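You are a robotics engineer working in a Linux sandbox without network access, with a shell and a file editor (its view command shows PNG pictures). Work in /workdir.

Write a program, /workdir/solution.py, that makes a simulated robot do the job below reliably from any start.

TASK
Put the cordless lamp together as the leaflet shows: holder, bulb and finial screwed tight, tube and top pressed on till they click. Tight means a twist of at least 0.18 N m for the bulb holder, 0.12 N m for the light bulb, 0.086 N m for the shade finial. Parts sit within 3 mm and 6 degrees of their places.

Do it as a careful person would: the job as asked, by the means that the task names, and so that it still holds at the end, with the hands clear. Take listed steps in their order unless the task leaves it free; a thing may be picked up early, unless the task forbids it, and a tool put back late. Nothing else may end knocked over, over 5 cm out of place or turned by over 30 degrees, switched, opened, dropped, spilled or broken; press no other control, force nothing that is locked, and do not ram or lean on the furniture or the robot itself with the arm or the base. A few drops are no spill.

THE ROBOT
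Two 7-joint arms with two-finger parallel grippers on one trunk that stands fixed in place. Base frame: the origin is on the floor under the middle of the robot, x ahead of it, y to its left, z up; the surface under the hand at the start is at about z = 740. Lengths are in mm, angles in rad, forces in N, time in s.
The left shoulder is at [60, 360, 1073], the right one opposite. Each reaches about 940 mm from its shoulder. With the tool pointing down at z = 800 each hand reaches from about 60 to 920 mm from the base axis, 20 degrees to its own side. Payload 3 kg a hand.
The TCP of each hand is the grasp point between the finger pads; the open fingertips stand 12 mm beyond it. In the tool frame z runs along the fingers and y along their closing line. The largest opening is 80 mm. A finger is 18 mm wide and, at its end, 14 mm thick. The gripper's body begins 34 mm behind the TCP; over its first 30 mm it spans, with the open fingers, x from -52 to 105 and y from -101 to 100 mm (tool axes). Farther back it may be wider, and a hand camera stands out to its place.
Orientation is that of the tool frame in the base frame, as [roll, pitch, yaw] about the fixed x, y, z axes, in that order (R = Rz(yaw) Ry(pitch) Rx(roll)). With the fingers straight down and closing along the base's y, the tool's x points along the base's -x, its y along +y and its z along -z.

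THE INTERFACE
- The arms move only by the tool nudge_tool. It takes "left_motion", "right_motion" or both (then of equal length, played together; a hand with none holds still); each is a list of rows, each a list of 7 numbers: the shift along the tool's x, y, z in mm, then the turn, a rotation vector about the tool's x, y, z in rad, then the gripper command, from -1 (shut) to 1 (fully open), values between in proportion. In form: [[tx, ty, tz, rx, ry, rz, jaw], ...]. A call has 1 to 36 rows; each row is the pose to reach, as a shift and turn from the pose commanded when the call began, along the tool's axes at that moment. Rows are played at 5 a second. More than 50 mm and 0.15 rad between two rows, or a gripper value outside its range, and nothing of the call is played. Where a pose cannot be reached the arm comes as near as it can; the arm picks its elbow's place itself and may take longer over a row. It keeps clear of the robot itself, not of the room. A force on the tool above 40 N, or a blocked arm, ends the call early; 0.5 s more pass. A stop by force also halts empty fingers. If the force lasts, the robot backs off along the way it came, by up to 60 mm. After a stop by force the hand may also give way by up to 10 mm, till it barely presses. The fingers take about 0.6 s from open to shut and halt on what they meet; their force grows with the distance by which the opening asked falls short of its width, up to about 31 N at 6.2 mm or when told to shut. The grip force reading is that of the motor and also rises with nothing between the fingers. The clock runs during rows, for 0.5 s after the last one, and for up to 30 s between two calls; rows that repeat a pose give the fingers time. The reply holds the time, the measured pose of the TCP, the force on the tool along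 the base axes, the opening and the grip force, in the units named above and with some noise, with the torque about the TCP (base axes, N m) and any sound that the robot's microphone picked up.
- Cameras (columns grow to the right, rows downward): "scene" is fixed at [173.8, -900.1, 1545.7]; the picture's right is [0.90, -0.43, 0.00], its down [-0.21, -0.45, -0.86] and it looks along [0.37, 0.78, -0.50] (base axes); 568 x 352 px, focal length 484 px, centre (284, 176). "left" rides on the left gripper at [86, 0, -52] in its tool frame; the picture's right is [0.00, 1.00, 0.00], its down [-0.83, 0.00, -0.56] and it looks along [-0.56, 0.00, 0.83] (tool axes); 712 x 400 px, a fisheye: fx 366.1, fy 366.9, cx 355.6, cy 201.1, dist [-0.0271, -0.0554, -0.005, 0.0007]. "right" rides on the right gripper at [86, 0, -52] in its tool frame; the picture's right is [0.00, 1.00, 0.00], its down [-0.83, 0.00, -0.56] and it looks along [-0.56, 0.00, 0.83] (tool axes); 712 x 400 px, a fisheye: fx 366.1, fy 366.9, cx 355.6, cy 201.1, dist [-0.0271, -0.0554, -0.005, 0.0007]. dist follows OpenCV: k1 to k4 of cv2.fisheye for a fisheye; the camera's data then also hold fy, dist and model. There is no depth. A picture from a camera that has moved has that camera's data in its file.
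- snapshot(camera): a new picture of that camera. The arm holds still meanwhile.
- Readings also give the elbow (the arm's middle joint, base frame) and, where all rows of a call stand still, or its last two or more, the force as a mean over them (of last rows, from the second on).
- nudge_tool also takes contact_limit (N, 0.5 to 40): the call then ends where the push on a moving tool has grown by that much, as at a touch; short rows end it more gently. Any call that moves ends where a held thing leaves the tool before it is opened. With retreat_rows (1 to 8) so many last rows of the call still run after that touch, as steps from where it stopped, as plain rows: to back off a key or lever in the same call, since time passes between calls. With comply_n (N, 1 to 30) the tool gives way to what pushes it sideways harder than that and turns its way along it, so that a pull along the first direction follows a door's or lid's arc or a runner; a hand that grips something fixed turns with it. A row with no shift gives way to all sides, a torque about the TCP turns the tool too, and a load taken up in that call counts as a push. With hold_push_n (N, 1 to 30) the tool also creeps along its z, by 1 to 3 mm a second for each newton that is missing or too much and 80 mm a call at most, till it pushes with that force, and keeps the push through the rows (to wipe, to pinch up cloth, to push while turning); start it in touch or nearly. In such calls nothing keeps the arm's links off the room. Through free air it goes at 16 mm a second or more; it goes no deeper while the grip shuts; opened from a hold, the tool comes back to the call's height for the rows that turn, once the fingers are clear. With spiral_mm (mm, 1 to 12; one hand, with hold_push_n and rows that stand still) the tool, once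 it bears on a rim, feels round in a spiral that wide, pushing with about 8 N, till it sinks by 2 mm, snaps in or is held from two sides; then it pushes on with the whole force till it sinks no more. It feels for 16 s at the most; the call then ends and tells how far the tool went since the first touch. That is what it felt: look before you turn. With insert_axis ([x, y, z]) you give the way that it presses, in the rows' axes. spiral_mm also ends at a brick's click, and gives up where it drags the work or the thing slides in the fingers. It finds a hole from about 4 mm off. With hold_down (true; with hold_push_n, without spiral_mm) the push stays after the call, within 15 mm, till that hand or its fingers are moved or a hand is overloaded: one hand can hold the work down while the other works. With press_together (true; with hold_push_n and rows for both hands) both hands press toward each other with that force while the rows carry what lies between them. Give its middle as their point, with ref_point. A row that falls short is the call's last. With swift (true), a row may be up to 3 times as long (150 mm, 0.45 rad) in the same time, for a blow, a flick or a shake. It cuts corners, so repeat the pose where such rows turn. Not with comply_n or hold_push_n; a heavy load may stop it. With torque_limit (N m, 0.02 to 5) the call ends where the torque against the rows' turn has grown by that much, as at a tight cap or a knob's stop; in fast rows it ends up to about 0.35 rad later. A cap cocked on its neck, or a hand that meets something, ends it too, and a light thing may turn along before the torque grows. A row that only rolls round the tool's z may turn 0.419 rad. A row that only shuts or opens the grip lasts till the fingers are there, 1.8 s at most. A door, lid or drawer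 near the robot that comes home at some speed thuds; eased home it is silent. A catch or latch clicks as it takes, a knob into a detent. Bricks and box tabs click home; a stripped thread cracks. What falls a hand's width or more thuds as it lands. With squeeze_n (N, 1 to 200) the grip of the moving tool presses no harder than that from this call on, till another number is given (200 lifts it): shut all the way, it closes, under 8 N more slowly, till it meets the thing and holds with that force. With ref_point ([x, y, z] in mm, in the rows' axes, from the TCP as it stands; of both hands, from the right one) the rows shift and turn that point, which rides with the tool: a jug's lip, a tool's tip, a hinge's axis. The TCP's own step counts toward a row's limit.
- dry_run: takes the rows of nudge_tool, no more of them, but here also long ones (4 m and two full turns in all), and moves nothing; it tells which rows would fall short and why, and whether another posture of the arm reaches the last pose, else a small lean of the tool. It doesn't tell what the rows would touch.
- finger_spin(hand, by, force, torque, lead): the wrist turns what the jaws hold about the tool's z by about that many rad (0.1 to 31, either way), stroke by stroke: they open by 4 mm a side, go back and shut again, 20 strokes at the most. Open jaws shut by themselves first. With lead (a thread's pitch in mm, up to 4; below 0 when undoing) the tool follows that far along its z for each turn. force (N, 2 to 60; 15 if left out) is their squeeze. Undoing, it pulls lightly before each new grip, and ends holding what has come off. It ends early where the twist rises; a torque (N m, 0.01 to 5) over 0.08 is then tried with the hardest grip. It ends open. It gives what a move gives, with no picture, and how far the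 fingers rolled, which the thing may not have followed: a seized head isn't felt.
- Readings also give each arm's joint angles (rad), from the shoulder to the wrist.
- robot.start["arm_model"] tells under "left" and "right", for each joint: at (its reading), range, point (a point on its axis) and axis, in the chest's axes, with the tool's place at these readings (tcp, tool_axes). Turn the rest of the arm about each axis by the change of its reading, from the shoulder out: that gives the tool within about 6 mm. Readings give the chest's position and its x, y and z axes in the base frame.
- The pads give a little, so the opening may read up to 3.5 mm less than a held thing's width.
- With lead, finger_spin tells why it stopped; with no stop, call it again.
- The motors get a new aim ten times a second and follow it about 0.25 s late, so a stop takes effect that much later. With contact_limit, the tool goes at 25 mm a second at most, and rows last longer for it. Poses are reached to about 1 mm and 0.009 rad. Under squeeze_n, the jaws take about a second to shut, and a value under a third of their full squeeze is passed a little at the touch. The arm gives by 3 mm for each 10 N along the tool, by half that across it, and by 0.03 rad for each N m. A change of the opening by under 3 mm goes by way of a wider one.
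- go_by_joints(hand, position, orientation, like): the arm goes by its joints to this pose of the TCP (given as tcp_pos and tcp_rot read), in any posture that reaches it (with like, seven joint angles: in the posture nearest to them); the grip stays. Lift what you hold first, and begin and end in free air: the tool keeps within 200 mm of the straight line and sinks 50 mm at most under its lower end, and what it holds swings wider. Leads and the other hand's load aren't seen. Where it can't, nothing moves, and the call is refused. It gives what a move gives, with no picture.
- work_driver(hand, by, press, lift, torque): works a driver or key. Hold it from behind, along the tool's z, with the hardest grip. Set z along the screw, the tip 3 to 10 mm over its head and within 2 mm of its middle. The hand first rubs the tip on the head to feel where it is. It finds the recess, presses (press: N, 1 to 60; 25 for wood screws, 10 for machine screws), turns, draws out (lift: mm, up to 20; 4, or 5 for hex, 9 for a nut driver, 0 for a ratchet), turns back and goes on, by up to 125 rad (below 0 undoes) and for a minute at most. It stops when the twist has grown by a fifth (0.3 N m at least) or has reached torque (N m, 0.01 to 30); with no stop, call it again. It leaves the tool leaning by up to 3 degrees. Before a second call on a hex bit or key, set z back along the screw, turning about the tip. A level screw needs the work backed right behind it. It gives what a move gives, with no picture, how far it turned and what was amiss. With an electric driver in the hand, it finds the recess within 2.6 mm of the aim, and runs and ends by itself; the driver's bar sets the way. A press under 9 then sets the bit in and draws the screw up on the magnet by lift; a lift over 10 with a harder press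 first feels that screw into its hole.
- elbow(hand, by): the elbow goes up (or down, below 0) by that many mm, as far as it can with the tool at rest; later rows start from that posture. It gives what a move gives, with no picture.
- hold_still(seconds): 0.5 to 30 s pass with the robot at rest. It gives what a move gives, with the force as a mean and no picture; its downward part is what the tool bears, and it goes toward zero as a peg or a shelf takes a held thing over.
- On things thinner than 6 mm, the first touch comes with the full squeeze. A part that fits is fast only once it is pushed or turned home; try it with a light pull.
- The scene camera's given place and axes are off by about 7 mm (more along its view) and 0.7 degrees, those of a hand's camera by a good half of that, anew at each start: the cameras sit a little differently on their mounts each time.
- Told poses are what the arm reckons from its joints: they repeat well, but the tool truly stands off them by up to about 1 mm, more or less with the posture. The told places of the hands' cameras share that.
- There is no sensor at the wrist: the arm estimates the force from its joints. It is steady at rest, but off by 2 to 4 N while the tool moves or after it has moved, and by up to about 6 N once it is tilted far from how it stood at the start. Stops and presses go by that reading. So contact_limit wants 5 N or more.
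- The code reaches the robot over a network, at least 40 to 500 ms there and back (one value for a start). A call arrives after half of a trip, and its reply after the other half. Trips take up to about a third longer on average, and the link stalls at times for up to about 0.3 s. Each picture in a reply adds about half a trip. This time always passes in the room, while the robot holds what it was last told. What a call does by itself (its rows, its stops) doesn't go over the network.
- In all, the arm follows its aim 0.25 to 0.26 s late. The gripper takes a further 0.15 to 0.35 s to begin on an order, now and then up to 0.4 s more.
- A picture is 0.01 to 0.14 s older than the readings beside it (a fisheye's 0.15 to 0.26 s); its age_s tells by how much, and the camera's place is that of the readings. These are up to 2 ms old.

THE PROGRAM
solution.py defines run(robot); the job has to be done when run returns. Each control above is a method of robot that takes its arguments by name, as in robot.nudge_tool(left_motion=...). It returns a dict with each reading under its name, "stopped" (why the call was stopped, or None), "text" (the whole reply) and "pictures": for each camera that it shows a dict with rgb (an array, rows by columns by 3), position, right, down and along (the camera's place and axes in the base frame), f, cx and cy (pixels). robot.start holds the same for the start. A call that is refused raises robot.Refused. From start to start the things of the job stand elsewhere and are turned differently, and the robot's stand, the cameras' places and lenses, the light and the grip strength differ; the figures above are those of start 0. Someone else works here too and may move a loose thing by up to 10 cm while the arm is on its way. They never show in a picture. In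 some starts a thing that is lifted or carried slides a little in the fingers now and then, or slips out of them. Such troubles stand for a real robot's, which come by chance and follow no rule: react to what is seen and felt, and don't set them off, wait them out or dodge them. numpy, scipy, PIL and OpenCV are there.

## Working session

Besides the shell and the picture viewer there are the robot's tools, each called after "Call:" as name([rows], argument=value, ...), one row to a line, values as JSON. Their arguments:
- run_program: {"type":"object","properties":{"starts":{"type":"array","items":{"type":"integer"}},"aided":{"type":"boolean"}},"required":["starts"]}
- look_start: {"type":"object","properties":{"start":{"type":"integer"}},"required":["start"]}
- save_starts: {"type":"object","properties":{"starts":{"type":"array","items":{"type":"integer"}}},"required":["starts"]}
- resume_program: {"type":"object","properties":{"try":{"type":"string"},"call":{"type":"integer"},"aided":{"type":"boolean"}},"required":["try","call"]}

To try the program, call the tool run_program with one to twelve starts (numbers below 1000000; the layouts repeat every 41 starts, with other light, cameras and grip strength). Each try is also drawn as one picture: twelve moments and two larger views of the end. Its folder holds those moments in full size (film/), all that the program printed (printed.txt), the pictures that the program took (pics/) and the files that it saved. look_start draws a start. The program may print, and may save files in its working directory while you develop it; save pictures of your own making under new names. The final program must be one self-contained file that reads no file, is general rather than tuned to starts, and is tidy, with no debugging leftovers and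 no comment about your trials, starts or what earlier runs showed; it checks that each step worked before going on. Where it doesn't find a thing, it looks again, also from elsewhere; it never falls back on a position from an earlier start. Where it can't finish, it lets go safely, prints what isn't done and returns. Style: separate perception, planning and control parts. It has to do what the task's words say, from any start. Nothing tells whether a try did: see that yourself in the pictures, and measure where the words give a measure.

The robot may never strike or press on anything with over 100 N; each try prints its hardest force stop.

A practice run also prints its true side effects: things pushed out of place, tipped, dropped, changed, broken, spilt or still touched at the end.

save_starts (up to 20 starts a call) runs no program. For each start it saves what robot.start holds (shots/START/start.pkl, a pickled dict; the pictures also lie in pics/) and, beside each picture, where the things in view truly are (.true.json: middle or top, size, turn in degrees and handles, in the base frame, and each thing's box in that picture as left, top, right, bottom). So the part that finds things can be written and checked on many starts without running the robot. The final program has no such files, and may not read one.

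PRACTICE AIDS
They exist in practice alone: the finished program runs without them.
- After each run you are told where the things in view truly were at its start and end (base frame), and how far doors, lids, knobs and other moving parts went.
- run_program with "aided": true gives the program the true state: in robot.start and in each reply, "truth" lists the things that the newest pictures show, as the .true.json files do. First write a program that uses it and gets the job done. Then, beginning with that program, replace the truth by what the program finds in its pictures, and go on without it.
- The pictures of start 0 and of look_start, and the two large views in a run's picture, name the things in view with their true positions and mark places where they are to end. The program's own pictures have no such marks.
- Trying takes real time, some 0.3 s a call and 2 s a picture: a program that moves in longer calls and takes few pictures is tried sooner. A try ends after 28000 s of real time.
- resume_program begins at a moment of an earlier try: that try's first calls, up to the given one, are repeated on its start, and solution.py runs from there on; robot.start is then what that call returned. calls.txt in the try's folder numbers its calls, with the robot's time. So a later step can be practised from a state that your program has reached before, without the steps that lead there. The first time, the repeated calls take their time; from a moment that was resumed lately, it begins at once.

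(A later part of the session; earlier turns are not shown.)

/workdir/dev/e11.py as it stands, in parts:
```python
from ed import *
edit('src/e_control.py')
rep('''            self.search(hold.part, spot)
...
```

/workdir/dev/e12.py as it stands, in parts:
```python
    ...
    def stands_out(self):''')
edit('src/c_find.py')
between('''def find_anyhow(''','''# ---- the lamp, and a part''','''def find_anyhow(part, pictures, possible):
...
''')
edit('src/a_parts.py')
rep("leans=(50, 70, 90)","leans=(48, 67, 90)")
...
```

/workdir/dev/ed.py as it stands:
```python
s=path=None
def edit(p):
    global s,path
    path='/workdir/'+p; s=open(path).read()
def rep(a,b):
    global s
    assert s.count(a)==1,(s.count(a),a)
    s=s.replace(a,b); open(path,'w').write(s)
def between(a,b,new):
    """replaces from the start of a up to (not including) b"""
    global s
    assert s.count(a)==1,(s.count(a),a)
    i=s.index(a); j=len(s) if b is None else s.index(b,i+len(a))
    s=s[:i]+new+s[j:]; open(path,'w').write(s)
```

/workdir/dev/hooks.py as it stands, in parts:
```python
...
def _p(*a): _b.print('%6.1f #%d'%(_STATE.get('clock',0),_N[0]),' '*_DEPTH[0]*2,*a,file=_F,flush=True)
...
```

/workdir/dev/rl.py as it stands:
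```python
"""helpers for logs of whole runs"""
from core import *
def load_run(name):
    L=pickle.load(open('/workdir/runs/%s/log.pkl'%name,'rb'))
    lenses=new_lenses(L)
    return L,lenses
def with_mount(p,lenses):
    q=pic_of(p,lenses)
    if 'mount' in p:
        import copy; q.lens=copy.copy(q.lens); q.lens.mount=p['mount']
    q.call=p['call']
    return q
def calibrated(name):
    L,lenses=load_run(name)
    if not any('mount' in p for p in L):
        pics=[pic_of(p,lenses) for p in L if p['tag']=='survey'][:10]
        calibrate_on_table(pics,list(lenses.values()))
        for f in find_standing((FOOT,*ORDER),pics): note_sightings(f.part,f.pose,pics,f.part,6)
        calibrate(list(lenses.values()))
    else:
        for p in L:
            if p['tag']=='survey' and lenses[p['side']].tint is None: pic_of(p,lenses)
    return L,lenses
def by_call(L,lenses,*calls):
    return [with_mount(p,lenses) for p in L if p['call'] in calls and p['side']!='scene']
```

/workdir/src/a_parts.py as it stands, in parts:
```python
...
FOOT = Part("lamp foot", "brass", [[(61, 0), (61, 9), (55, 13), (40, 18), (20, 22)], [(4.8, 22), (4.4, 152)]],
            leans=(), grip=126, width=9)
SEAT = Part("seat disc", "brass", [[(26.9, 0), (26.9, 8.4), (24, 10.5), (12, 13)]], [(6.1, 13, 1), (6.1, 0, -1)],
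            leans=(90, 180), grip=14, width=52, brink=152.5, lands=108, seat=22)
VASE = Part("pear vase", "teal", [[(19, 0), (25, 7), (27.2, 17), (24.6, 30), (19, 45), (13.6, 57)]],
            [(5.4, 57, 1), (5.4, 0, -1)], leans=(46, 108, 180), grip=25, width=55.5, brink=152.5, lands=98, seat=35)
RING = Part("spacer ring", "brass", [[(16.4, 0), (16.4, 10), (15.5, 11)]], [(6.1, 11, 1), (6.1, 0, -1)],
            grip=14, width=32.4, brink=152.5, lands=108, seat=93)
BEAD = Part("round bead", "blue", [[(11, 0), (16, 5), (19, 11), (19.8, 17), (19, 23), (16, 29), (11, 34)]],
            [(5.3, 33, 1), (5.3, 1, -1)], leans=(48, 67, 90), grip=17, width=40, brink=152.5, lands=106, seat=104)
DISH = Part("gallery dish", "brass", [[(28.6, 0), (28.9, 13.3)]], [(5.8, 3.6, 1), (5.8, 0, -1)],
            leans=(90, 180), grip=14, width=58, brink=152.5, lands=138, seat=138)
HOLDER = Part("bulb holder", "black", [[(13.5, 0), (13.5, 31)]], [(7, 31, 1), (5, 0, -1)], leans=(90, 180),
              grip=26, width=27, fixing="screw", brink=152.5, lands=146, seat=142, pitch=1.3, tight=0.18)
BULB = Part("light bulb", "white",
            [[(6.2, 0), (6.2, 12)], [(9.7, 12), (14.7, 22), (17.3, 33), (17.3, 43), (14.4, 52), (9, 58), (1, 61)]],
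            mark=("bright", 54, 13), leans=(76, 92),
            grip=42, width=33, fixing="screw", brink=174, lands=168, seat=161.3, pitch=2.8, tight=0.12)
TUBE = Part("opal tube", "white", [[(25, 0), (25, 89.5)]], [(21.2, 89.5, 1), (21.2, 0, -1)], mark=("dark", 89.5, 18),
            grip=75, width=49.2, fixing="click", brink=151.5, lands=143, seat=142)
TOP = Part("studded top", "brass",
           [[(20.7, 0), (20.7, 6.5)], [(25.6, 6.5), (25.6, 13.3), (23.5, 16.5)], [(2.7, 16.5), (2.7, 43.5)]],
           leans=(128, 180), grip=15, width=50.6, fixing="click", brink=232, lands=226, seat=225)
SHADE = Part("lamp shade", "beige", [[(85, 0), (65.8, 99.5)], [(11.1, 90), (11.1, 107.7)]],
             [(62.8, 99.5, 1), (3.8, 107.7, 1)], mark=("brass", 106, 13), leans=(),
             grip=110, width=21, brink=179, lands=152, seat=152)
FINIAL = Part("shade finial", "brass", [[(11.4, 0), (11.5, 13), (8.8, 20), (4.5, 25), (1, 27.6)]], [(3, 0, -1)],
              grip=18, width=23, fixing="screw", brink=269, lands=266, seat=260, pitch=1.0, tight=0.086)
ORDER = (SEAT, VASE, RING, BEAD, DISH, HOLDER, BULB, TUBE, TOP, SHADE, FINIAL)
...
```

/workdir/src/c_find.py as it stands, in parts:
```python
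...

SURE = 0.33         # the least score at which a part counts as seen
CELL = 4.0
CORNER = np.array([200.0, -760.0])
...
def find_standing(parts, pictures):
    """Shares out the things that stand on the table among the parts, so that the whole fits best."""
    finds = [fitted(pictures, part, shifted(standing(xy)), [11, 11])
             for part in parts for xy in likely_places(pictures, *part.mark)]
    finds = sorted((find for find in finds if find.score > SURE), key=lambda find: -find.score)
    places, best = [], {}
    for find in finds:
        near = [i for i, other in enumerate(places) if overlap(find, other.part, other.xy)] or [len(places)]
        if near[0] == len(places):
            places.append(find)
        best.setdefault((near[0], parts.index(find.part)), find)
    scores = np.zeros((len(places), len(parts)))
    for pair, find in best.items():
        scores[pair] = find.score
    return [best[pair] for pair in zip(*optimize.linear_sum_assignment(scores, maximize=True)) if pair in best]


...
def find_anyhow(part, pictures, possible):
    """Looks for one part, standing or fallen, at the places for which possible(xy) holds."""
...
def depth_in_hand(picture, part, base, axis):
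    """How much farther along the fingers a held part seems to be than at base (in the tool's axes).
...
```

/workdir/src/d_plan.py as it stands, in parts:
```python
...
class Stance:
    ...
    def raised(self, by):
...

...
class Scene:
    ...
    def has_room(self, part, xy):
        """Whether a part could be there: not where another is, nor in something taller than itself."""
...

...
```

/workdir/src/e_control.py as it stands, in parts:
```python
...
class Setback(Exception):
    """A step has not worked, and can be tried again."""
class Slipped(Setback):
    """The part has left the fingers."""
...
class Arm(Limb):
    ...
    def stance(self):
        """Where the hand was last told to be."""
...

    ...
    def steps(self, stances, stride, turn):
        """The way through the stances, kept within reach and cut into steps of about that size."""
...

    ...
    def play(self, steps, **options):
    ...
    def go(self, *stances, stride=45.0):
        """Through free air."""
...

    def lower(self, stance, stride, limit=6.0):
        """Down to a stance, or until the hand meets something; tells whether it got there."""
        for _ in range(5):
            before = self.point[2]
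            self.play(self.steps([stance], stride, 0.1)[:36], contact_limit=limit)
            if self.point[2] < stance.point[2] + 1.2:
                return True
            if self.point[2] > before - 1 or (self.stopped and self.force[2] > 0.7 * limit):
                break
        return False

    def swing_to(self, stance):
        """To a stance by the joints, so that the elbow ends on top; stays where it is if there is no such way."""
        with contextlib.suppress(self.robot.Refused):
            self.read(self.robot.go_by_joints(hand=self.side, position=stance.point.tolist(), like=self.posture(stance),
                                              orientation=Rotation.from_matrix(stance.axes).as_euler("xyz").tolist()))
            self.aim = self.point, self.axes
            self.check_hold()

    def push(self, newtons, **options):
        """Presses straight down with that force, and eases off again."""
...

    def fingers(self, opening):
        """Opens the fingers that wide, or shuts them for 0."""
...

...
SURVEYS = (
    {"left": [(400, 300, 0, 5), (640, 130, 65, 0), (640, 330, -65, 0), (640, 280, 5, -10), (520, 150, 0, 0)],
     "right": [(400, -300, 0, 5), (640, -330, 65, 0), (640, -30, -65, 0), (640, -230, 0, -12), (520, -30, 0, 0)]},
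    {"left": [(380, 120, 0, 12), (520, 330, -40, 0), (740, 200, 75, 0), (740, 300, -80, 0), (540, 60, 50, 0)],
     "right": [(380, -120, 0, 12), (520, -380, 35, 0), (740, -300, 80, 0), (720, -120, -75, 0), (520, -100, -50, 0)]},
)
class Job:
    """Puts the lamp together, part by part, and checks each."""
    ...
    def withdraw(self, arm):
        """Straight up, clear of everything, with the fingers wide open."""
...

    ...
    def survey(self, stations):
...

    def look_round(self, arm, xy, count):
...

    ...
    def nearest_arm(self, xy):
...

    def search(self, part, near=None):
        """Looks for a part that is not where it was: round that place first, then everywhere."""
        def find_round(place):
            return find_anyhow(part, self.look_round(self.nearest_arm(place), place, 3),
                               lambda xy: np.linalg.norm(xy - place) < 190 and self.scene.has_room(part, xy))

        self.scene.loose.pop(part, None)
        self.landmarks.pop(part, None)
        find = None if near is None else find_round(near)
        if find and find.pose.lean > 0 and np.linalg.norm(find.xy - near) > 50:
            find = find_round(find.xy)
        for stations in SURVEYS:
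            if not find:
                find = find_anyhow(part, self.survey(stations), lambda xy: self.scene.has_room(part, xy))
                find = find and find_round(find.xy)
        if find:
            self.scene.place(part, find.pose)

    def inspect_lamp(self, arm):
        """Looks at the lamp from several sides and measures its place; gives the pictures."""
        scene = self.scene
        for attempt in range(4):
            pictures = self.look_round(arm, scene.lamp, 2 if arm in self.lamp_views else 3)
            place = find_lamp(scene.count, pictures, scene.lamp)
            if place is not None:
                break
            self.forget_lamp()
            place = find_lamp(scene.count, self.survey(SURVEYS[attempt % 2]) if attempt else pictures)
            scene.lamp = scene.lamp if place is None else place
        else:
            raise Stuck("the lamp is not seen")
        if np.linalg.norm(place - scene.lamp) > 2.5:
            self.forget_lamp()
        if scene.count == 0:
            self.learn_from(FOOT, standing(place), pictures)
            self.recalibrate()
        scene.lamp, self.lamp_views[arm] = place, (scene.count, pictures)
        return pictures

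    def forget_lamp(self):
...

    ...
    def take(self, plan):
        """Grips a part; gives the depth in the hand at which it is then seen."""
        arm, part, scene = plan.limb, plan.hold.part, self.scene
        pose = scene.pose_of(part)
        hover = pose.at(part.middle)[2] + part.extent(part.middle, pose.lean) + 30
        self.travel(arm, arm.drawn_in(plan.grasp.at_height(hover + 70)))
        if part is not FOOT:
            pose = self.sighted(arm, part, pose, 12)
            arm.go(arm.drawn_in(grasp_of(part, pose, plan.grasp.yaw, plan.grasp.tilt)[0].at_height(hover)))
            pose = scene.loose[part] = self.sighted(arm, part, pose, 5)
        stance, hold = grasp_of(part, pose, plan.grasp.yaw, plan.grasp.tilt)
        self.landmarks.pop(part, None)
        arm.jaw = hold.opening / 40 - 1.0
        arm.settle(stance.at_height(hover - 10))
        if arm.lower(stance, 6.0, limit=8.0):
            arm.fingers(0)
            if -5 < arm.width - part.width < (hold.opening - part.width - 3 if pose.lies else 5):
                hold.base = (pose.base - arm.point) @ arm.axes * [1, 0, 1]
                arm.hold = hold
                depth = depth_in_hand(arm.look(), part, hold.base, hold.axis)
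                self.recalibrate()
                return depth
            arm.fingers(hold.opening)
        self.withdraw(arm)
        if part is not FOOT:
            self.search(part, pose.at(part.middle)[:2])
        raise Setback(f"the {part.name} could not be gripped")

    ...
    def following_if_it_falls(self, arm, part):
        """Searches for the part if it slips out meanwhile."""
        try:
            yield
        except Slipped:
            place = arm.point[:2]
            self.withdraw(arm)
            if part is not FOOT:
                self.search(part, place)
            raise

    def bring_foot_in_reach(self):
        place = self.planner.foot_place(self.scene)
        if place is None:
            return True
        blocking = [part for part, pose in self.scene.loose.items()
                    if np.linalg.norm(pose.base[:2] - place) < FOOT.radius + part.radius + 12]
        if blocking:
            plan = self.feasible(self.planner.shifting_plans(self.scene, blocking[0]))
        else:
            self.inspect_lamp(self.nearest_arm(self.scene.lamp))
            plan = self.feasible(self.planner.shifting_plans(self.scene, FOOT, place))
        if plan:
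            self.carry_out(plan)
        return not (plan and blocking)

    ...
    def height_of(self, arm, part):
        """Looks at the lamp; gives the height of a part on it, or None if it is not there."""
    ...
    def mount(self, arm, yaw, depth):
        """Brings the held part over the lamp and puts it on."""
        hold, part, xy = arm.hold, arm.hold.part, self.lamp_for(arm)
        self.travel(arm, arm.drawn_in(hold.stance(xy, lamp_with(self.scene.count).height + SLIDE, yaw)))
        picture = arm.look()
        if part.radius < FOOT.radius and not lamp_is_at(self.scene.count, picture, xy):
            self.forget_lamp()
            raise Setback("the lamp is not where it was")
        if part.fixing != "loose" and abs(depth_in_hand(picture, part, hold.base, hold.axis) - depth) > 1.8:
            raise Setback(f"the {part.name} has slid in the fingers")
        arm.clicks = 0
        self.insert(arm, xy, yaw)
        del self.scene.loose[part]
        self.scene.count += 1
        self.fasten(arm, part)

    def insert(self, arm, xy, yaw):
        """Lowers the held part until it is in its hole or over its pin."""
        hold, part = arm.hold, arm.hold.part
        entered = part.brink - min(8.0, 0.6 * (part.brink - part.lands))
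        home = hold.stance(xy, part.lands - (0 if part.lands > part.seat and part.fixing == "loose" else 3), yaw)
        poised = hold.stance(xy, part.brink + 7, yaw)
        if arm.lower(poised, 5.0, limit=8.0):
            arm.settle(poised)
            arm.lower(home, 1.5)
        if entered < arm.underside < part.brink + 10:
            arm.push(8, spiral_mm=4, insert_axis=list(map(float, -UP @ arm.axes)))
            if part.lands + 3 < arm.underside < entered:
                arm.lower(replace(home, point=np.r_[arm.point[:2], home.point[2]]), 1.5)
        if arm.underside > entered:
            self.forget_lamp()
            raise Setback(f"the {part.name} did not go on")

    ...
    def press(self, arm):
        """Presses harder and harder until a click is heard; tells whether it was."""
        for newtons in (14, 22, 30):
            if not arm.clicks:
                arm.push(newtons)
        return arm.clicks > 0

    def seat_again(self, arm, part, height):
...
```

View /workdir/runs/024_start42/film.png

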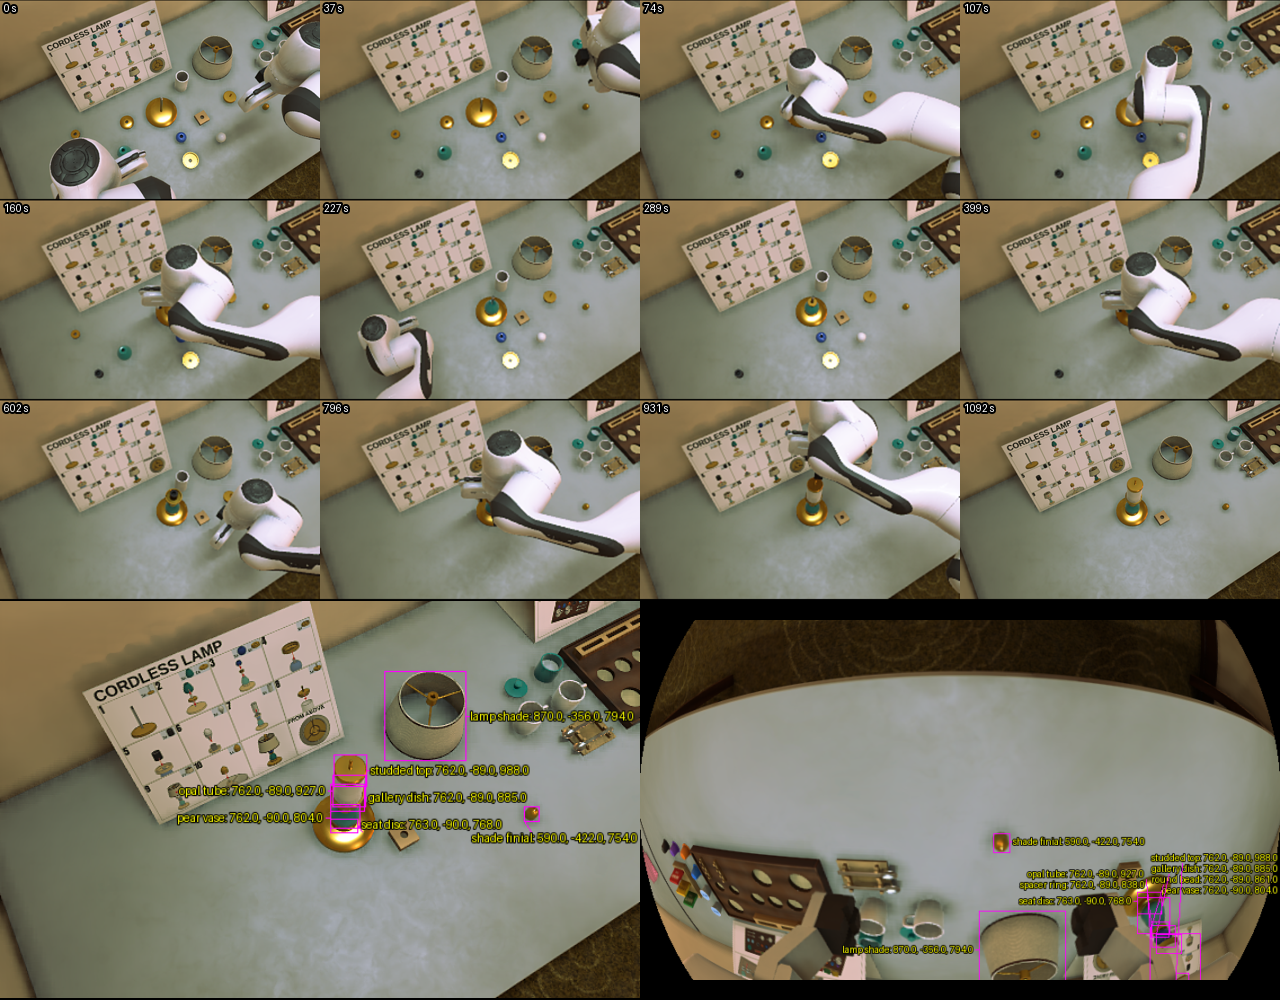

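```bash
cd /workdir/dev && cat t36.py; cat falls.py | head -50; cat exp_fall.py; cat build.py; cat ed.py
```

```text
from falls import *
import time
for name in sys.argv[1:]:
    for n,part,pics,t in searches(name):
        if 1:
            xy=np.array(t['centre'][:2]); t0=time.time()
            f=find_anyhow(part,pics,lambda p:np.linalg.norm(p-xy)<190)
            print(name,n,part.name,t['tilt'],f and 'lean %.0f head %.0f score %.2f err %s'%(np.degrees(f.pose.lean),np.degrees(f.pose.heading),f.score,(f.pose.at(part.height/2)-t['centre']).round()),'%.0fs'%(time.time()-t0),flush=True)
"""collects the three-picture searches of runs: (run, part, pictures, truth)"""
from rl import *
import re
def searches(name):
    L,lenses=calibrated(name); out=[]
    for l in open('/workdir/runs/%s/out.txt'%name):
        m=re.search(r'#(\d+) +\= find_anyhow (\w+ \w+) \[3\]',l)
        if m:
            n=int(m[1]); raw=[p for p in L if p['call']<=n and p['side']!='scene'][-3:]
            ts=[t for p in raw for t in p.get('truth') or [] if t['name']==m[2]]
            if ts: out.append((n,PARTS[m[2]],raw,ts[-1]))
    seen=set()
    for n,part,raw,t in out:
        key=(part.name,tuple(np.round(np.array(t['centre'])/4)),t['tilt'])
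        if (key,1) in seen: continue
        seen.add((key,1) if key in seen else key)
        yield n,part,[with_mount(p,lenses) for p in raw],t

def _topple(job,part,tilt,height):
    sc=job.scene
    plan=job.feasible(job.planner.shifting_plans(sc,part)); arm=plan.limb
    if tilt>1.5:
        g=[g for g in job.planner.grasps(sc,part) if g[1] is arm and g[2].tilt<-0.25 or g[2].tilt>0.6][0]
        plan=replace(plan,limb=g[1],grasp=g[2],hold=g[3]); arm=g[1]; plan.spot=job.planner.free_spot(sc,part,arm); tilt=np.copysign(tilt,-g[2].tilt)+g[2].tilt; ts=(tilt,)
    else: ts=(tilt,-tilt)
    job.take(plan); hold=arm.hold
    spot=plan.spot.copy(); posts=sc.posts(spot,without=(part,))
    st=min((hold.stance(spot,height,y,t) for y in arm.yaws(spot) for t in ts),key=lambda s:arm.cost(s,80.0,posts)+3*_RS.rand())
    job.travel(arm,st); arm.fingers(80); robot=arm.robot; robot.hold_still(seconds=1.5)
    job.withdraw(arm); _p('DROPPED',part.name,'at',spot)
    job.search(part,spot)
    _p('LIES',part.name,_s(sc.loose.get(part)),_t(part))
def _right(job,part):
    sc=job.scene
    for k in range(6):
        if part not in sc.loose: job.search(part); continue
        if sc.loose[part].lean==0: break
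        try:
            other=job.planner.in_the_way(sc,part)
            plan=other and job.feasible(job.planner.shifting_plans(sc,other))
            plan=plan or job.feasible(job.planner.plans(sc,part))
            if not plan: _p('NOPLAN'); break
            job.carry_out(plan)
        except Setback as e: _p('SETBACK',e)
    if part in sc.loose: job.search(part,sc.loose[part].at(part.middle)[:2])
    _p('RIGHTED',part.name,k,_s(sc.loose.get(part)),_t(part))
def _run(robot):
    global _RS
    _RS=np.random.RandomState(int(robot.start['left_tcp_pos'][0]))
    job=Job(robot); job.take_stock()
    for part,tilt in _FALL[int(__import__('os').getcwd().split('start')[-1])%len(_FALL)]:
        try:
            _topple(job,part,np.radians(tilt),_RS.uniform(35,60)); _right(job,part)
        except (Setback,Stuck,IndexError,AttributeError) as e: _p('FAILED',e); job.let_go()
_FALL=[((TUBE,50),(SEAT,100),(HOLDER,100),(RING,92)),((TOP,100),(DISH,100),(BEAD,70),(VASE,45),(BULB,30))]
import sys,glob
src=''.join(open(f).read() for f in sorted(glob.glob('/workdir/src/[a-z]_*.py')))
for extra in sys.argv[1:]: src+=open('/workdir/dev/%s.py'%extra).read()
compile(src,'solution.py','exec'); open('/workdir/solution.py','w').write(src); print(len(src.split('\n')),'lines')
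s=path=None
def edit(p):
    global s,path
    path='/workdir/'+p; s=open(path).read()
def rep(a,b):
    global s
    assert s.count(a)==1,(s.count(a),a)
    s=s.replace(a,b); open(path,'w').write(s)
def between(a,b,new):
    """replaces from the start of a up to (not including) b"""
    global s
    assert s.count(a)==1,(s.count(a),a)
    i=s.index(a); j=len(s) if b is None else s.index(b,i+len(a))
    s=s[:i]+new+s[j:]; open(path,'w').write(s)
```

```bash
cd /workdir/dev && ls -d ../runs/02[012]*; timeout 570 python3 t36.py $(cd ../runs; ls -d 02[12]*) 2>&1 | awk '{print}' | sed 's/lean/l/; s/head/h/' | cut -c1-110
```

```text
../runs/020_start13
../runs/020_start14
../runs/020_start3
../runs/020_start8
../runs/021_start13
../runs/021_start14
../runs/021_start3
../runs/021_start8
../runs/022_start10
../runs/022_start2
../runs/022_start5
../runs/022_start7
021_start13 57 bulb holder 91 l 90 h -139 score 0.91 err [-1. -0. -0.] 1s
021_start13 63 bulb holder 91 l 91 h 41 score 0.75 err [-1. -0. -0.] 1s
021_start13 88 bulb holder 0 l 0 h 0 score 1.07 err [-1. -0. -0.] 1s
021_start13 96 bulb holder 0 l 0 h 0 score 1.08 err [-2. -0. -0.] 1s
021_start13 137 studded top 0 l 0 h 0 score 0.84 err [-1. -1. -0.] 1s
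021_start13 143 studded top 0 l 0 h 0 score 0.80 err [-1. -1. -0.] 1s
021_start13 170 round bead 0 l 0 h 0 score 1.13 err [-1. -0.  0.] 2s
021_start13 178 round bead 0 l 0 h 0 score 1.14 err [-1. -0.  0.] 2s
021_start13 203 gallery dish 0 l 0 h 0 score 0.90 err [-1.  1. -0.] 1s
021_start13 209 gallery dish 0 l 0 h 0 score 0.89 err [-1.  1. -0.] 1s
021_start14 61 light bulb 90 l 87 h -170 score 0.56 err [-0. -1.  0.] 3s
021_start14 67 light bulb 90 l 88 h -171 score 0.64 err [-1. -1.  0.] 4s
021_start14 93 light bulb 0 l 0 h 0 score 0.73 err [ 0. -1.  0.] 3s
021_start14 115 opal tube 90 l 90 h -2 score 0.81 err [ 1. -1.  0.] 2s
021_start14 155 opal tube 90 l 90 h -2 score 0.77 err [ 0. -0.  0.] 3s
021_start14 747 shade finial 90 l 90 h -70 score 0.86 err [ 1. -1. -0.] 1s
021_start14 759 shade finial 90 l 91 h -70 score 0.81 err [ 1. -1. -1.] 1s
021_start14 783 shade finial 0 l 0 h 0 score 0.87 err [ 0. -0. -0.] 1s
021_start14 789 shade finial 0 l 0 h 0 score 0.88 err [ 0. -0. -0.] 1s
021_start14 820 spacer ring 180 l 0 h 0 score 1.00 err [ 1. -0.  0.] 1s
021_start14 832 spacer ring 180 l 0 h 0 score 0.95 err [ 1. -0.  0.] 1s
021_start14 858 seat disc 180 l 180 h 0 score 1.00 err [ 0. -0.  0.] 1s
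021_start14 866 seat disc 180 l 180 h 0 score 0.99 err [ 0. -0.  0.] 1s
021_start14 942 seat disc 180 l 180 h 0 score 0.91 err [-0. -1.  0.] 1s
021_start14 973 seat disc 180 l 180 h 0 score 0.90 err [ 0. -1.  0.] 1s
021_start14 1006 seat disc 180 l 180 h 0 score 0.93 err [ 0. -1.  0.] 1s
021_start14 1039 seat disc 180 l 180 h 0 score 0.93 err [ 0. -0.  0.] 2s
021_start14 1045 seat disc 180 l 180 h 0 score 0.96 err [ 0. -0.  0.] 2s
021_start3 57 bulb holder 91 l 91 h -150 score 1.00 err [ 2. -0. -0.] 1s
021_start3 63 bulb holder 91 l 90 h -150 score 0.85 err [ 1. -1. -0.] 1s
021_start3 93 bulb holder 91 l 90 h -140 score 0.89 err [ 1. -0. -0.] 1s
021_start3 127 bulb holder 0 l 0 h 0 score 1.11 err [ 0.  0. -0.] 1s
021_start3 133 bulb holder 0 l 0 h 0 score 1.10 err [ 0.  0. -0.] 1s
021_start3 158 pear vase 108 l 108 h 94 score 0.56 err [1. 2. 1.] 1s
021_start3 164 pear vase 108 l 108 h 93 score 0.63 err [1. 2. 1.] 2s
021_start3 188 pear vase 0 l 0 h 0 score 0.88 err [ 1.  1. -0.] 2s
021_start3 194 pear vase 0 l 0 h 0 score 0.88 err [ 1.  1. -0.] 2s
021_start3 219 studded top 0 l 0 h 0 score 0.88 err [ 1. -0. -0.] 2s
021_start3 225 studded top 0 l 0 h 0 score 0.86 err [ 1. -0. -0.] 2s
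021_start3 251 round bead 67 l 62 h 58 score 0.75 err [-0.  0. -0.] 2s
021_start3 276 round bead 180 l 0 h 0 score 1.04 err [-0.  0.  0.] 2s
021_start3 282 round bead 180 l 0 h 0 score 1.04 err [-0.  0.  0.] 2s
021_start3 302 gallery dish 0 l 0 h 0 score 0.84 err [ 0.  0. -0.] 1s
021_start3 310 gallery dish 0 l 0 h 0 score 0.82 err [ 0.  0. -0.] 1s
021_start8 62 light bulb 76 l 77 h -130 score 0.70 err [-2.  1.  0.] 4s
021_start8 68 light bulb 76 l 77 h -131 score 0.64 err [-1.  1.  0.] 4s
021_start8 100 light bulb 0 l 0 h 0 score 0.75 err [0. 1. 0.] 4s
021_start8 128 opal tube 90 l 90 h 12 score 0.89 err [-0.  1.  0.] 3s
021_start8 168 opal tube 90 l 90 h 12 score 0.81 err [-0.  1.  0.] 3s
021_start8 760 shade finial 90 l 91 h 83 score 1.00 err [-1.  1. -1.] 1s
021_start8 772 shade finial 90 l 89 h 86 score 0.90 err [-1.  1. -0.] 1s
021_start8 804 shade finial 0 l 0 h 0 score 0.86 err [-1. -0. -0.] 1s
021_start8 816 shade finial 0 l 0 h 0 score 0.82 err [-1.  0. -0.] 1s
021_start8 843 spacer ring 0 l 0 h 0 score 0.89 err [-0.  1.  0.] 1s
021_start8 849 spacer ring 0 l 0 h 0 score 0.93 err [-0.  1.  0.] 1s
021_start8 871 seat disc 0 l 0 h 0 score 1.04 err [-0.  0. -0.] 1s
021_start8 883 seat disc 0 l 0 h 0 score 0.93 err [-0.  1. -0.] 1s
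022_start10 50 opal tube 0 l 0 h 0 score 0.93 err [-0.  1. -0.] 2s
022_start10 85 seat disc 180 l 180 h 0 score 1.00 err [0. 1. 0.] 1s
022_start10 109 seat disc 180 l 180 h 0 score 0.91 err [-0.  0.  0.] 1s
022_start10 135 seat disc 90 l 88 h -69 score 0.67 err [-1.  1.  1.] 1s
022_start10 157 seat disc 0 l 0 h 0 score 0.82 err [ 1.  0. -0.] 1s
022_start10 163 seat disc 0 l 0 h 0 score 0.80 err [ 1.  0. -0.] 1s
022_start10 192 bulb holder 180 l 180 h 0 score 1.06 err [ 0.  0. -0.] 1s
022_start10 200 bulb holder 180 l 180 h 0 score 1.08 err [ 0.  0. -0.] 1s
022_start10 233 bulb holder 90 l 88 h 72 score 0.89 err [1. 1. 0.] 1s
022_start10 264 bulb holder 0 l 0 h 0 score 1.06 err [ 0. -0. -0.] 1s
022_start10 270 bulb holder 0 l 0 h 0 score 1.02 err [ 1. -0. -0.] 1s
022_start10 301 spacer ring 90 l 89 h -43 score 0.97 err [-0.  0.  1.] 1s
022_start10 333 spacer ring 0 l 0 h 0 score 1.01 err [-0. -0.  0.] 1s
022_start10 345 spacer ring 0 l 0 h 0 score 0.99 err [-0. -0.  0.] 1s
022_start2 52 opal tube 90 l 91 h 69 score 0.78 err [-2. -1.  1.] 2s
022_start2 60 opal tube 90 l 91 h 69 score 0.74 err [-2. -1.  0.] 3s
022_start2 91 opal tube 0 l 0 h 0 score 0.97 err [-1. -1. -0.] 2s
022_start2 97 opal tube 0 l 0 h 0 score 0.98 err [-1. -1. -0.] 3s
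022_start2 125 seat disc 180 l 180 h 0 score 1.02 err [-1.  0.  0.] 1s
022_start2 152 seat disc 0 l 0 h 0 score 1.04 err [-1.  0. -0.] 1s
022_start2 160 seat disc 0 l 0 h 0 score 1.06 err [-1.  1. -0.] 1s
022_start2 183 bulb holder 90 l 90 h -168 score 0.57 err [-1.  1. -0.] 1s
022_start2 195 bulb holder 90 l 90 h 12 score 0.94 err [-1.  0. -0.] 1s
022_start2 223 bulb holder 0 l 0 h 0 score 1.13 err [-1. -0. -0.] 1s
022_start2 231 bulb holder 0 l 0 h 0 score 1.12 err [-1.  0. -0.] 1s
022_start2 246 spacer ring 0 l 0 h 0 score 1.06 err [-0. -0.  0.] 1s
022_start5 75 gallery dish 0 l 0 h 0 score 0.89 err [-0.  0. -0.] 1s
022_start5 106 round bead 67 l 66 h -10 score 0.66 err [ 0.  0. -0.] 2s
022_start5 135 round bead 0 l 0 h 0 score 1.10 err [0. 0. 0.] 2s
022_start5 160 pear vase 46 l 47 h 78 score 0.73 err [ 0. -0. -1.] 1s
022_start5 186 pear vase 0 l 0 h 0 score 0.86 err [-0.  0. -0.] 1s
022_start5 206 light bulb 95 l 93 h 119 score 0.54 err [-2.  1.  1.] 3s
022_start5 212 light bulb 95 l 91 h 119 score 0.63 err [-1.  1.  1.] 4s
022_start5 254 light bulb 95 l 90 h 123 score 0.64 err [-1.  1.  0.] 4s
022_start5 278 light bulb 0 l 0 h 0 score 0.72 err [-0.  1.  0.] 4s
022_start5 286 light bulb 0 l 0 h 0 score 0.70 err [0. 1. 0.] 4s
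022_start7 60 studded top 180 l 180 h 0 score 0.75 err [-1.  1. -0.] 2s
022_start7 81 studded top 180 l 180 h 0 score 0.81 err [-0.  1. -0.] 2s
022_start7 151 studded top 129 l 128 h 155 score 0.57 err [-0.  1. -0.] 2s
022_start7 184 studded top 0 l 0 h 0 score 0.84 err [ 0.  1. -0.] 2s
022_start7 190 studded top 0 l 0 h 0 score 0.87 err [ 0.  1. -0.] 1s
022_start7 218 gallery dish 0 l 0 h 0 score 0.73 err [ 1.  1. -0.] 1s
022_start7 224 gallery dish 0 l 0 h 0 score 0.84 err [ 1.  1. -0.] 1s
022_start7 248 round bead 48 l 49 h 98 score 0.98 err [-0.  1. -0.] 2s
022_start7 270 round bead 113 l 73 h 5 score 0.86 err [ 0.  0. -0.] 2s
022_start7 290 pear vase 0 l 0 h 0 score 0.92 err [ 1.  0. -0.] 2s
022_start7 298 pear vase 0 l 0 h 0 score 0.94 err [ 1.  1. -0.] 2s
022_start7 331 light bulb 95 l 93 h -69 score 0.66 err [-1. -1.  1.] 4s
022_start7 339 light bulb 95 l 92 h -67 score 0.74 err [-0. -1.  1.] 4s
022_start7 375 light bulb 95 l 91 h -131 score 0.77 err [-1. -0.  1.] 4s
022_start7 400 light bulb 95 l 91 h -161 score 0.73 err [-1.  0.  1.] 4s
022_start7 438 light bulb 0 l 0 h 0 score 0.75 err [1. 0. 0.] 3s
022_start7 450 light bulb 0 l 0 h 0 score 0.74 err [0. 0. 0.] 4s
```

```bash
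cd /workdir && cp -r src src_024 && cd dev && cat > e13.py <<'E'
from ed import *
edit('src/a_parts.py')
rep('brink=269, lands=266, seat=260','brink=269.3, lands=266.3, seat=260')
edit('src/c_find.py')
rep('''SURE = 0.33         # the least score at which a part counts as seen
''','''LIKELY = 0.33       # the least score at which something may be the part that is looked for
SURE = 0.5          # and at which a close look confirms it
''')
import ed
ed.s=ed.s.replace('score > SURE','score > LIKELY'); open(ed.path,'w').write(ed.s)
edit('src/e_control.py')
between('    def lower(self','    def swing_to','''    def feel_to(self, stance, stride, limit=6.0):
        """Down or up to a stance, or until the hand meets resistance; tells whether it got there."""
        way = np.sign(stance.point[2] - self.point[2])
        for _ in range(5):
            before = self.point[2]
            self.play(self.steps([stance], stride, 0.1)[:36], contact_limit=limit)
            if way * (stance.point[2] - self.point[2]) < 1.2:
                return True
            if way * (self.point[2] - before) < 1 or (self.stopped and -way * self.force[2] > 0.7 * limit):
                break
        return False

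    def is_caught(self):
        """Tries with a light pull whether what is between the fingers holds on to something."""
        here = self.stance
        if not self.feel_to(here.raised(6), 0.5, limit=5.0):
            return True
        self.feel_to(here, 1.0)
        return False

''')
ed.s=ed.s.replace('arm.lower(','arm.feel_to('); open(ed.path,'w').write(ed.s)
between('    def search(self','    def inspect_lamp','''    def find_round(self, part, place):
        return find_anyhow(part, self.look_round(self.nearest_arm(place), place, 3),
                           lambda xy: np.linalg.norm(xy - place) < 190 and self.scene.has_room(part, xy))

    def places_to_search(self, part):
        """One place after the other at which a survey shows something like the part."""
        tried = []

        def possible(xy):
            return self.scene.has_room(part, xy) and all(np.linalg.norm(xy - place) > 60 for place in tried)

        for stations in SURVEYS:
            pictures = self.survey(stations)
            for _ in range(3):
                guess = find_anyhow(part, pictures, possible)
                if not guess:
                    break
                tried.append(guess.xy)
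                yield guess.xy

    def search(self, part, *near):
        """Looks for a part that is not where it was: round the given places first, then everywhere."""
        self.scene.loose.pop(part, None)
        self.landmarks.pop(part, None)
        for place in itertools.chain(near, self.places_to_search(part)):
            find = self.find_round(part, place)
            if find and (find.pose.lean > 0 or find.score < SURE) and np.linalg.norm(find.xy - place) > 50:
                find = self.find_round(part, find.xy)
            if find and find.score > SURE:
                self.scene.place(part, find.pose)
                return

''')
between('        except Slipped:','    def bring_foot','''        except Slipped:
            place, scene = arm.point[:2], self.scene
            self.withdraw(arm)
            over_lamp = part is ORDER[scene.count] and np.linalg.norm(place - scene.lamp) < 120
            if over_lamp and self.height_of(arm, part) is not None:
                del scene.loose[part]
            elif part is not FOOT:
                self.search(part, place)
            raise

''')
rep('''        if part.fixing != "loose" and abs(depth_in_hand(picture, part, hold.base, hold.axis) - depth) > 1.8:
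            raise Setback(f"the {part.name} has slid in the fingers")
''','''        if part.fixing != "loose":
            slid = depth_in_hand(picture, part, hold.base, hold.axis) - depth
            hold.base[2] += slid
            if abs(slid) > 3:
                raise Setback(f"the {part.name} has slid in the fingers")
''')
rep('''        if arm.underside > entered:
            self.forget_lamp()''','''        if arm.underside > entered and (part.fixing == "loose" or not arm.is_caught()):
            self.forget_lamp()''')
rep('''        """Presses harder and harder until a click is heard; tells whether it was."""''','''        """Presses harder and harder until a click is heard; tells whether the part is fast."""''')
rep('''        return arm.clicks > 0
''','''        return arm.clicks > 0 or arm.is_caught()
''')
E
python3 e13.py && cat > exp_over.py <<'E'

_ins=Job.insert; _once=set(); _k=int(__import__('os').getcwd().split('start')[-1])
_OVER=[(SEAT,RING,DISH,BULB,TOP,FINIAL),(VASE,BEAD,HOLDER,TUBE,SHADE)][_k%2]
def _insert(self,arm,xy,yaw):
    part=arm.hold.part
    if part in _OVER and part not in _once:
        _once.add(part); _p('LET SLIP',part.name)
        arm.go(arm.stance.raised(-6))
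        hold=arm.hold; arm.fingers(min(80,part.width+12)); arm.robot.hold_still(seconds=1.0)
        raise Slipped('let slip')
    _ins(self,arm,xy,yaw)
    if part.fixing=='screw':
        _p('CAUGHT?',part.name,arm.is_caught()); arm.push(8); _p('CAUGHT after push?',part.name,arm.is_caught())
Job.insert=_insert
_press=Job.press
def _pr(self,arm):
    r=_press(self,arm); _p('CAUGHT after click?',r,arm.is_caught()); return r
Job.press=_pr
E
cd .. && python3 dev/build.py hooks exp_over; grep -n "self.search(" src/e_control.py
```

```text
1853 lines
357:            self.search(part, pose.at(part.middle)[:2])
390:            self.search(part, pose.at(part.middle)[:2])
409:            self.search(hold.part, spot)
459:                self.search(part, place)
487:                self.search(part, scene.loose[part].at(part.middle)[:2])
497:            self.search(part)
```

Call:
run_program(starts=[6,13,14,15], aided=true)

```text
start 6: the program ran to its end; ended at 2472 s after 1309 calls; force stops 0; side effects: none; picture: runs/025_start6/film.png
truly, at the start (base frame, mm): seat disc middle [695.0, 210.0, 747.0], turned 36.0 degrees; pear vase middle [793.0, 353.0, 769.0], turned -86.0 degrees; spacer ring middle [518.0, 424.0, 745.0], turned -83.0 degrees; round bead middle [710.0, 501.0, 757.0], turned 121.0 degrees; gallery dish middle [494.0, -36.0, 747.0], turned 20.0 degrees; lamp shade middle [738.0, -225.0, 794.0], turned -90.0 degrees; bulb holder middle [527.0, 257.0, 756.0], turned 99.0 degrees; light bulb middle [546.0, -143.0, 770.0], turned 97.0 degrees; opal tube middle [568.0, -362.0, 785.0], turned 73.0 degrees; studded top middle [535.0, -215.0, 762.0], turned 77.0 degrees; shade finial middle [721.0, -104.0, 754.0], turned -15.0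 degrees; lamp foot middle [678.0, 50.0, 816.0], turned -90.0 degrees; espresso cup middle [660.0, -450.0, 768.0], turned -90.0 degrees; leaflet middle [937.0, 50.0, 873.0], turned -90.0 degrees; sugar pot lid middle [743.0, -482.0, 753.0], turned -90.0 degrees
truly, at the end (base frame, mm): seat disc middle [678.0, 50.0, 768.0], turned 19.0 degrees; pear vase middle [678.0, 51.0, 804.0], turned -107.0 degrees; spacer ring middle [678.0, 50.0, 838.0], turned -121.0 degrees; round bead middle [679.0, 50.0, 861.0], turned 97.0 degrees; gallery dish middle [678.0, 50.0, 885.0], turned 19.0 degrees; lamp shade middle [738.0, -225.0, 794.0], turned -90.0 degrees; bulb holder middle [678.0, 50.0, 898.0], turned 71.0 degrees; light bulb middle [795.0, -141.0, 756.0], turned 113.0 degrees; opal tube middle [568.0, -362.0, 785.0], turned 73.0 degrees; studded top middle [535.0, -215.0, 762.0], turned 77.0 degrees; shade finial middle [721.0, -104.0, 754.0], turned -15.0 degrees; espresso spoon middle [557.0, -537.0, 755.0], turned -90.0 degrees; espresso spoon middle [593.0, -537.0, 755.0], turned -90.0 degrees; espresso cup middle [660.0, -450.0, 768.0], turned -90.0 degrees; espresso cup middle [660.0, -556.0, 768.0], turned -90.0 degrees
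Not done: light bulb, opal tube, studded top, lamp shade, shade finial (the light bulb is not on the lamp).

start 13: the program ran to its end; ended at 981 s after 409 calls; force stops 0; side effects: none; picture: runs/025_start13/film.png
truly, at the start (base frame, mm): seat disc middle [481.0, -127.0, 747.0], turned 140.0 degrees; pear vase middle [554.0, 226.0, 769.0], turned 123.0 degrees; spacer ring middle [841.0, 282.0, 745.0], turned 31.0 degrees; round bead middle [604.0, 108.0, 757.0], turned -61.0 degrees; gallery dish middle [650.0, 355.0, 747.0], turned -22.0 degrees; lamp shade middle [709.0, -347.0, 794.0], turned 144.0 degrees; bulb holder middle [643.0, 209.0, 756.0], turned -72.0 degrees; light bulb middle [495.0, -208.0, 770.0], turned 139.0 degrees; opal tube middle [650.0, -173.0, 785.0], turned 6.0 degrees; studded top middle [427.0, -376.0, 762.0], turned -108.0 degrees; shade finial middle [389.0, -206.0, 754.0], turned -97.0 degrees; lamp foot middle [678.0, -50.0, 816.0], turned -90.0 degrees; leaflet middle [937.0, -50.0, 873.0], turned -90.0 degrees
truly, at the end (base frame, mm): seat disc middle [678.0, -51.0, 768.0], turned 171.0 degrees; pear vase middle [678.0, -49.0, 804.0], turned 121.0 degrees; spacer ring middle [679.0, -51.0, 838.0], turned 37.0 degrees; round bead middle [678.0, -51.0, 861.0], turned -86.0 degrees; lamp shade middle [679.0, -51.0, 946.0], turned 169.0 degrees; opal tube middle [678.0, -51.0, 927.0], turned -39.0 degrees; studded top middle [678.0, -51.0, 987.0], turned -79.0 degrees; shade finial middle [678.0, -51.0, 1014.0], turned -68.0 degrees; espresso spoon middle [557.0, -637.0, 755.0], turned -90.0 degrees; espresso spoon middle [593.0, -637.0, 755.0], turned -90.0 degrees; espresso cup middle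 [660.0, -550.0, 768.0], turned -90.0 degrees
The lamp is together.

start 14: the program ran to its end; ended at 990 s after 397 calls; force stops 0; side effects: none; picture: runs/025_start14/film.png
truly, at the start (base frame, mm): seat disc middle [691.0, 304.0, 747.0], turned 61.0 degrees; pear vase middle [617.0, 582.0, 769.0], turned 115.0 degrees; spacer ring middle [591.0, 439.0, 745.0], turned -138.0 degrees; round bead middle [666.0, 414.0, 757.0], turned -74.0 degrees; gallery dish middle [496.0, 372.0, 747.0], turned 13.0 degrees; lamp shade middle [712.0, -152.0, 794.0], turned -168.0 degrees; bulb holder middle [618.0, 313.0, 756.0], turned 25.0 degrees; light bulb middle [662.0, 14.0, 770.0], turned 73.0 degrees; opal tube middle [489.0, 275.0, 785.0], turned -156.0 degrees; studded top middle [438.0, -32.0, 762.0], turned -78.0 degrees; shade finial middle [484.0, -166.0, 754.0], turned 117.0 degrees; lamp foot middle [678.0, 150.0, 816.0], turned -90.0 degrees; espresso cup middle [660.0, -350.0, 768.0], turned -90.0 degrees
truly, at the end (base frame, mm): seat disc middle [678.0, 149.0, 768.0], turned 40.0 degrees; pear vase middle [678.0, 149.0, 804.0], turned 74.0 degrees; spacer ring middle [678.0, 149.0, 838.0], turned -162.0 degrees; round bead middle [679.0, 149.0, 861.0], turned -113.0 degrees; gallery dish middle [678.0, 149.0, 885.0], turned 62.0 degrees; lamp shade middle [679.0, 149.0, 946.0], turned -144.0 degrees; opal tube middle [678.0, 149.0, 927.0], turned -164.0 degrees; studded top middle [678.0, 149.0, 987.0], turned -75.0 degrees; shade finial middle [678.0, 149.0, 1014.0], turned 133.0 degrees; espresso spoon middle [557.0, -437.0, 755.0], turned -90.0 degrees; espresso spoon middle [593.0, -437.0, 755.0], turned -90.0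 degrees; espresso cup middle [660.0, -456.0, 768.0], turned -90.0 degrees; espresso cup middle [660.0, -350.0, 768.0], turned -90.0 degrees
The lamp is together.

start 15: the program ran to its end; ended at 1994 s after 1241 calls; force stops 2, the hardest at 41 N; side effects: none; picture: runs/025_start15/film.png
truly, at the start (base frame, mm): seat disc middle [471.0, 56.0, 747.0], turned 55.0 degrees; pear vase middle [637.0, 232.0, 769.0], turned 97.0 degrees; spacer ring middle [553.0, 308.0, 745.0], turned -65.0 degrees; round bead middle [690.0, 426.0, 757.0], turned 178.0 degrees; gallery dish middle [831.0, 332.0, 747.0], turned -60.0 degrees; lamp shade middle [707.0, -258.0, 794.0], turned -71.0 degrees; bulb holder middle [636.0, 348.0, 756.0], turned -74.0 degrees; light bulb middle [527.0, -21.0, 770.0], turned 44.0 degrees; opal tube middle [710.0, -79.0, 785.0], turned 96.0 degrees; studded top middle [542.0, -223.0, 762.0], turned 87.0 degrees; shade finial middle [519.0, -147.0, 754.0], turned 137.0 degrees; lamp foot middle [678.0, 50.0, 816.0], turned -90.0 degrees; espresso cup middle [660.0, -450.0, 768.0], turned -90.0 degrees; sugar pot lid middle [743.0, -482.0, 753.0], turned -90.0 degrees; leaflet middle [937.0, 50.0, 873.0], turned -90.0 degrees; espresso spoon middle [593.0, -537.0, 755.0], turned -90.0 degrees
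truly, at the end (base frame, mm): seat disc middle [678.0, 50.0, 768.0], turned 81.0 degrees; pear vase middle [678.0, 50.0, 804.0], turned 113.0 degrees; spacer ring middle [679.0, 50.0, 838.0], turned -116.0 degrees; round bead middle [678.0, 50.0, 861.0], turned 138.0 degrees; gallery dish middle [679.0, 50.0, 885.0], turned -39.0 degrees; lamp shade middle [707.0, -258.0, 794.0], turned -71.0 degrees; bulb holder middle [689.0, 63.0, 901.0], turned -106.0 degrees; light bulb middle [527.0, -21.0, 770.0], turned 44.0 degrees; opal tube middle [710.0, -79.0, 785.0], turned 96.0 degrees; studded top middle [542.0, -223.0, 762.0], turned 87.0 degrees; shade finial middle [519.0, -147.0, 754.0], turned 137.0 degrees; espresso spoon middle [557.0, -537.0, 755.0], turned -90.0 degrees; espresso spoon middle [593.0, -537.0, 755.0], turned -90.0 degrees; espresso cup middle [660.0, -450.0, 768.0], turned -90.0 degrees; espresso cup middle [660.0, -556.0, 768.0], turned -90.0 degrees
Not done: bulb holder, light bulb, opal tube, studded top, lamp shade, shade finial (the right arm did not get through).
```

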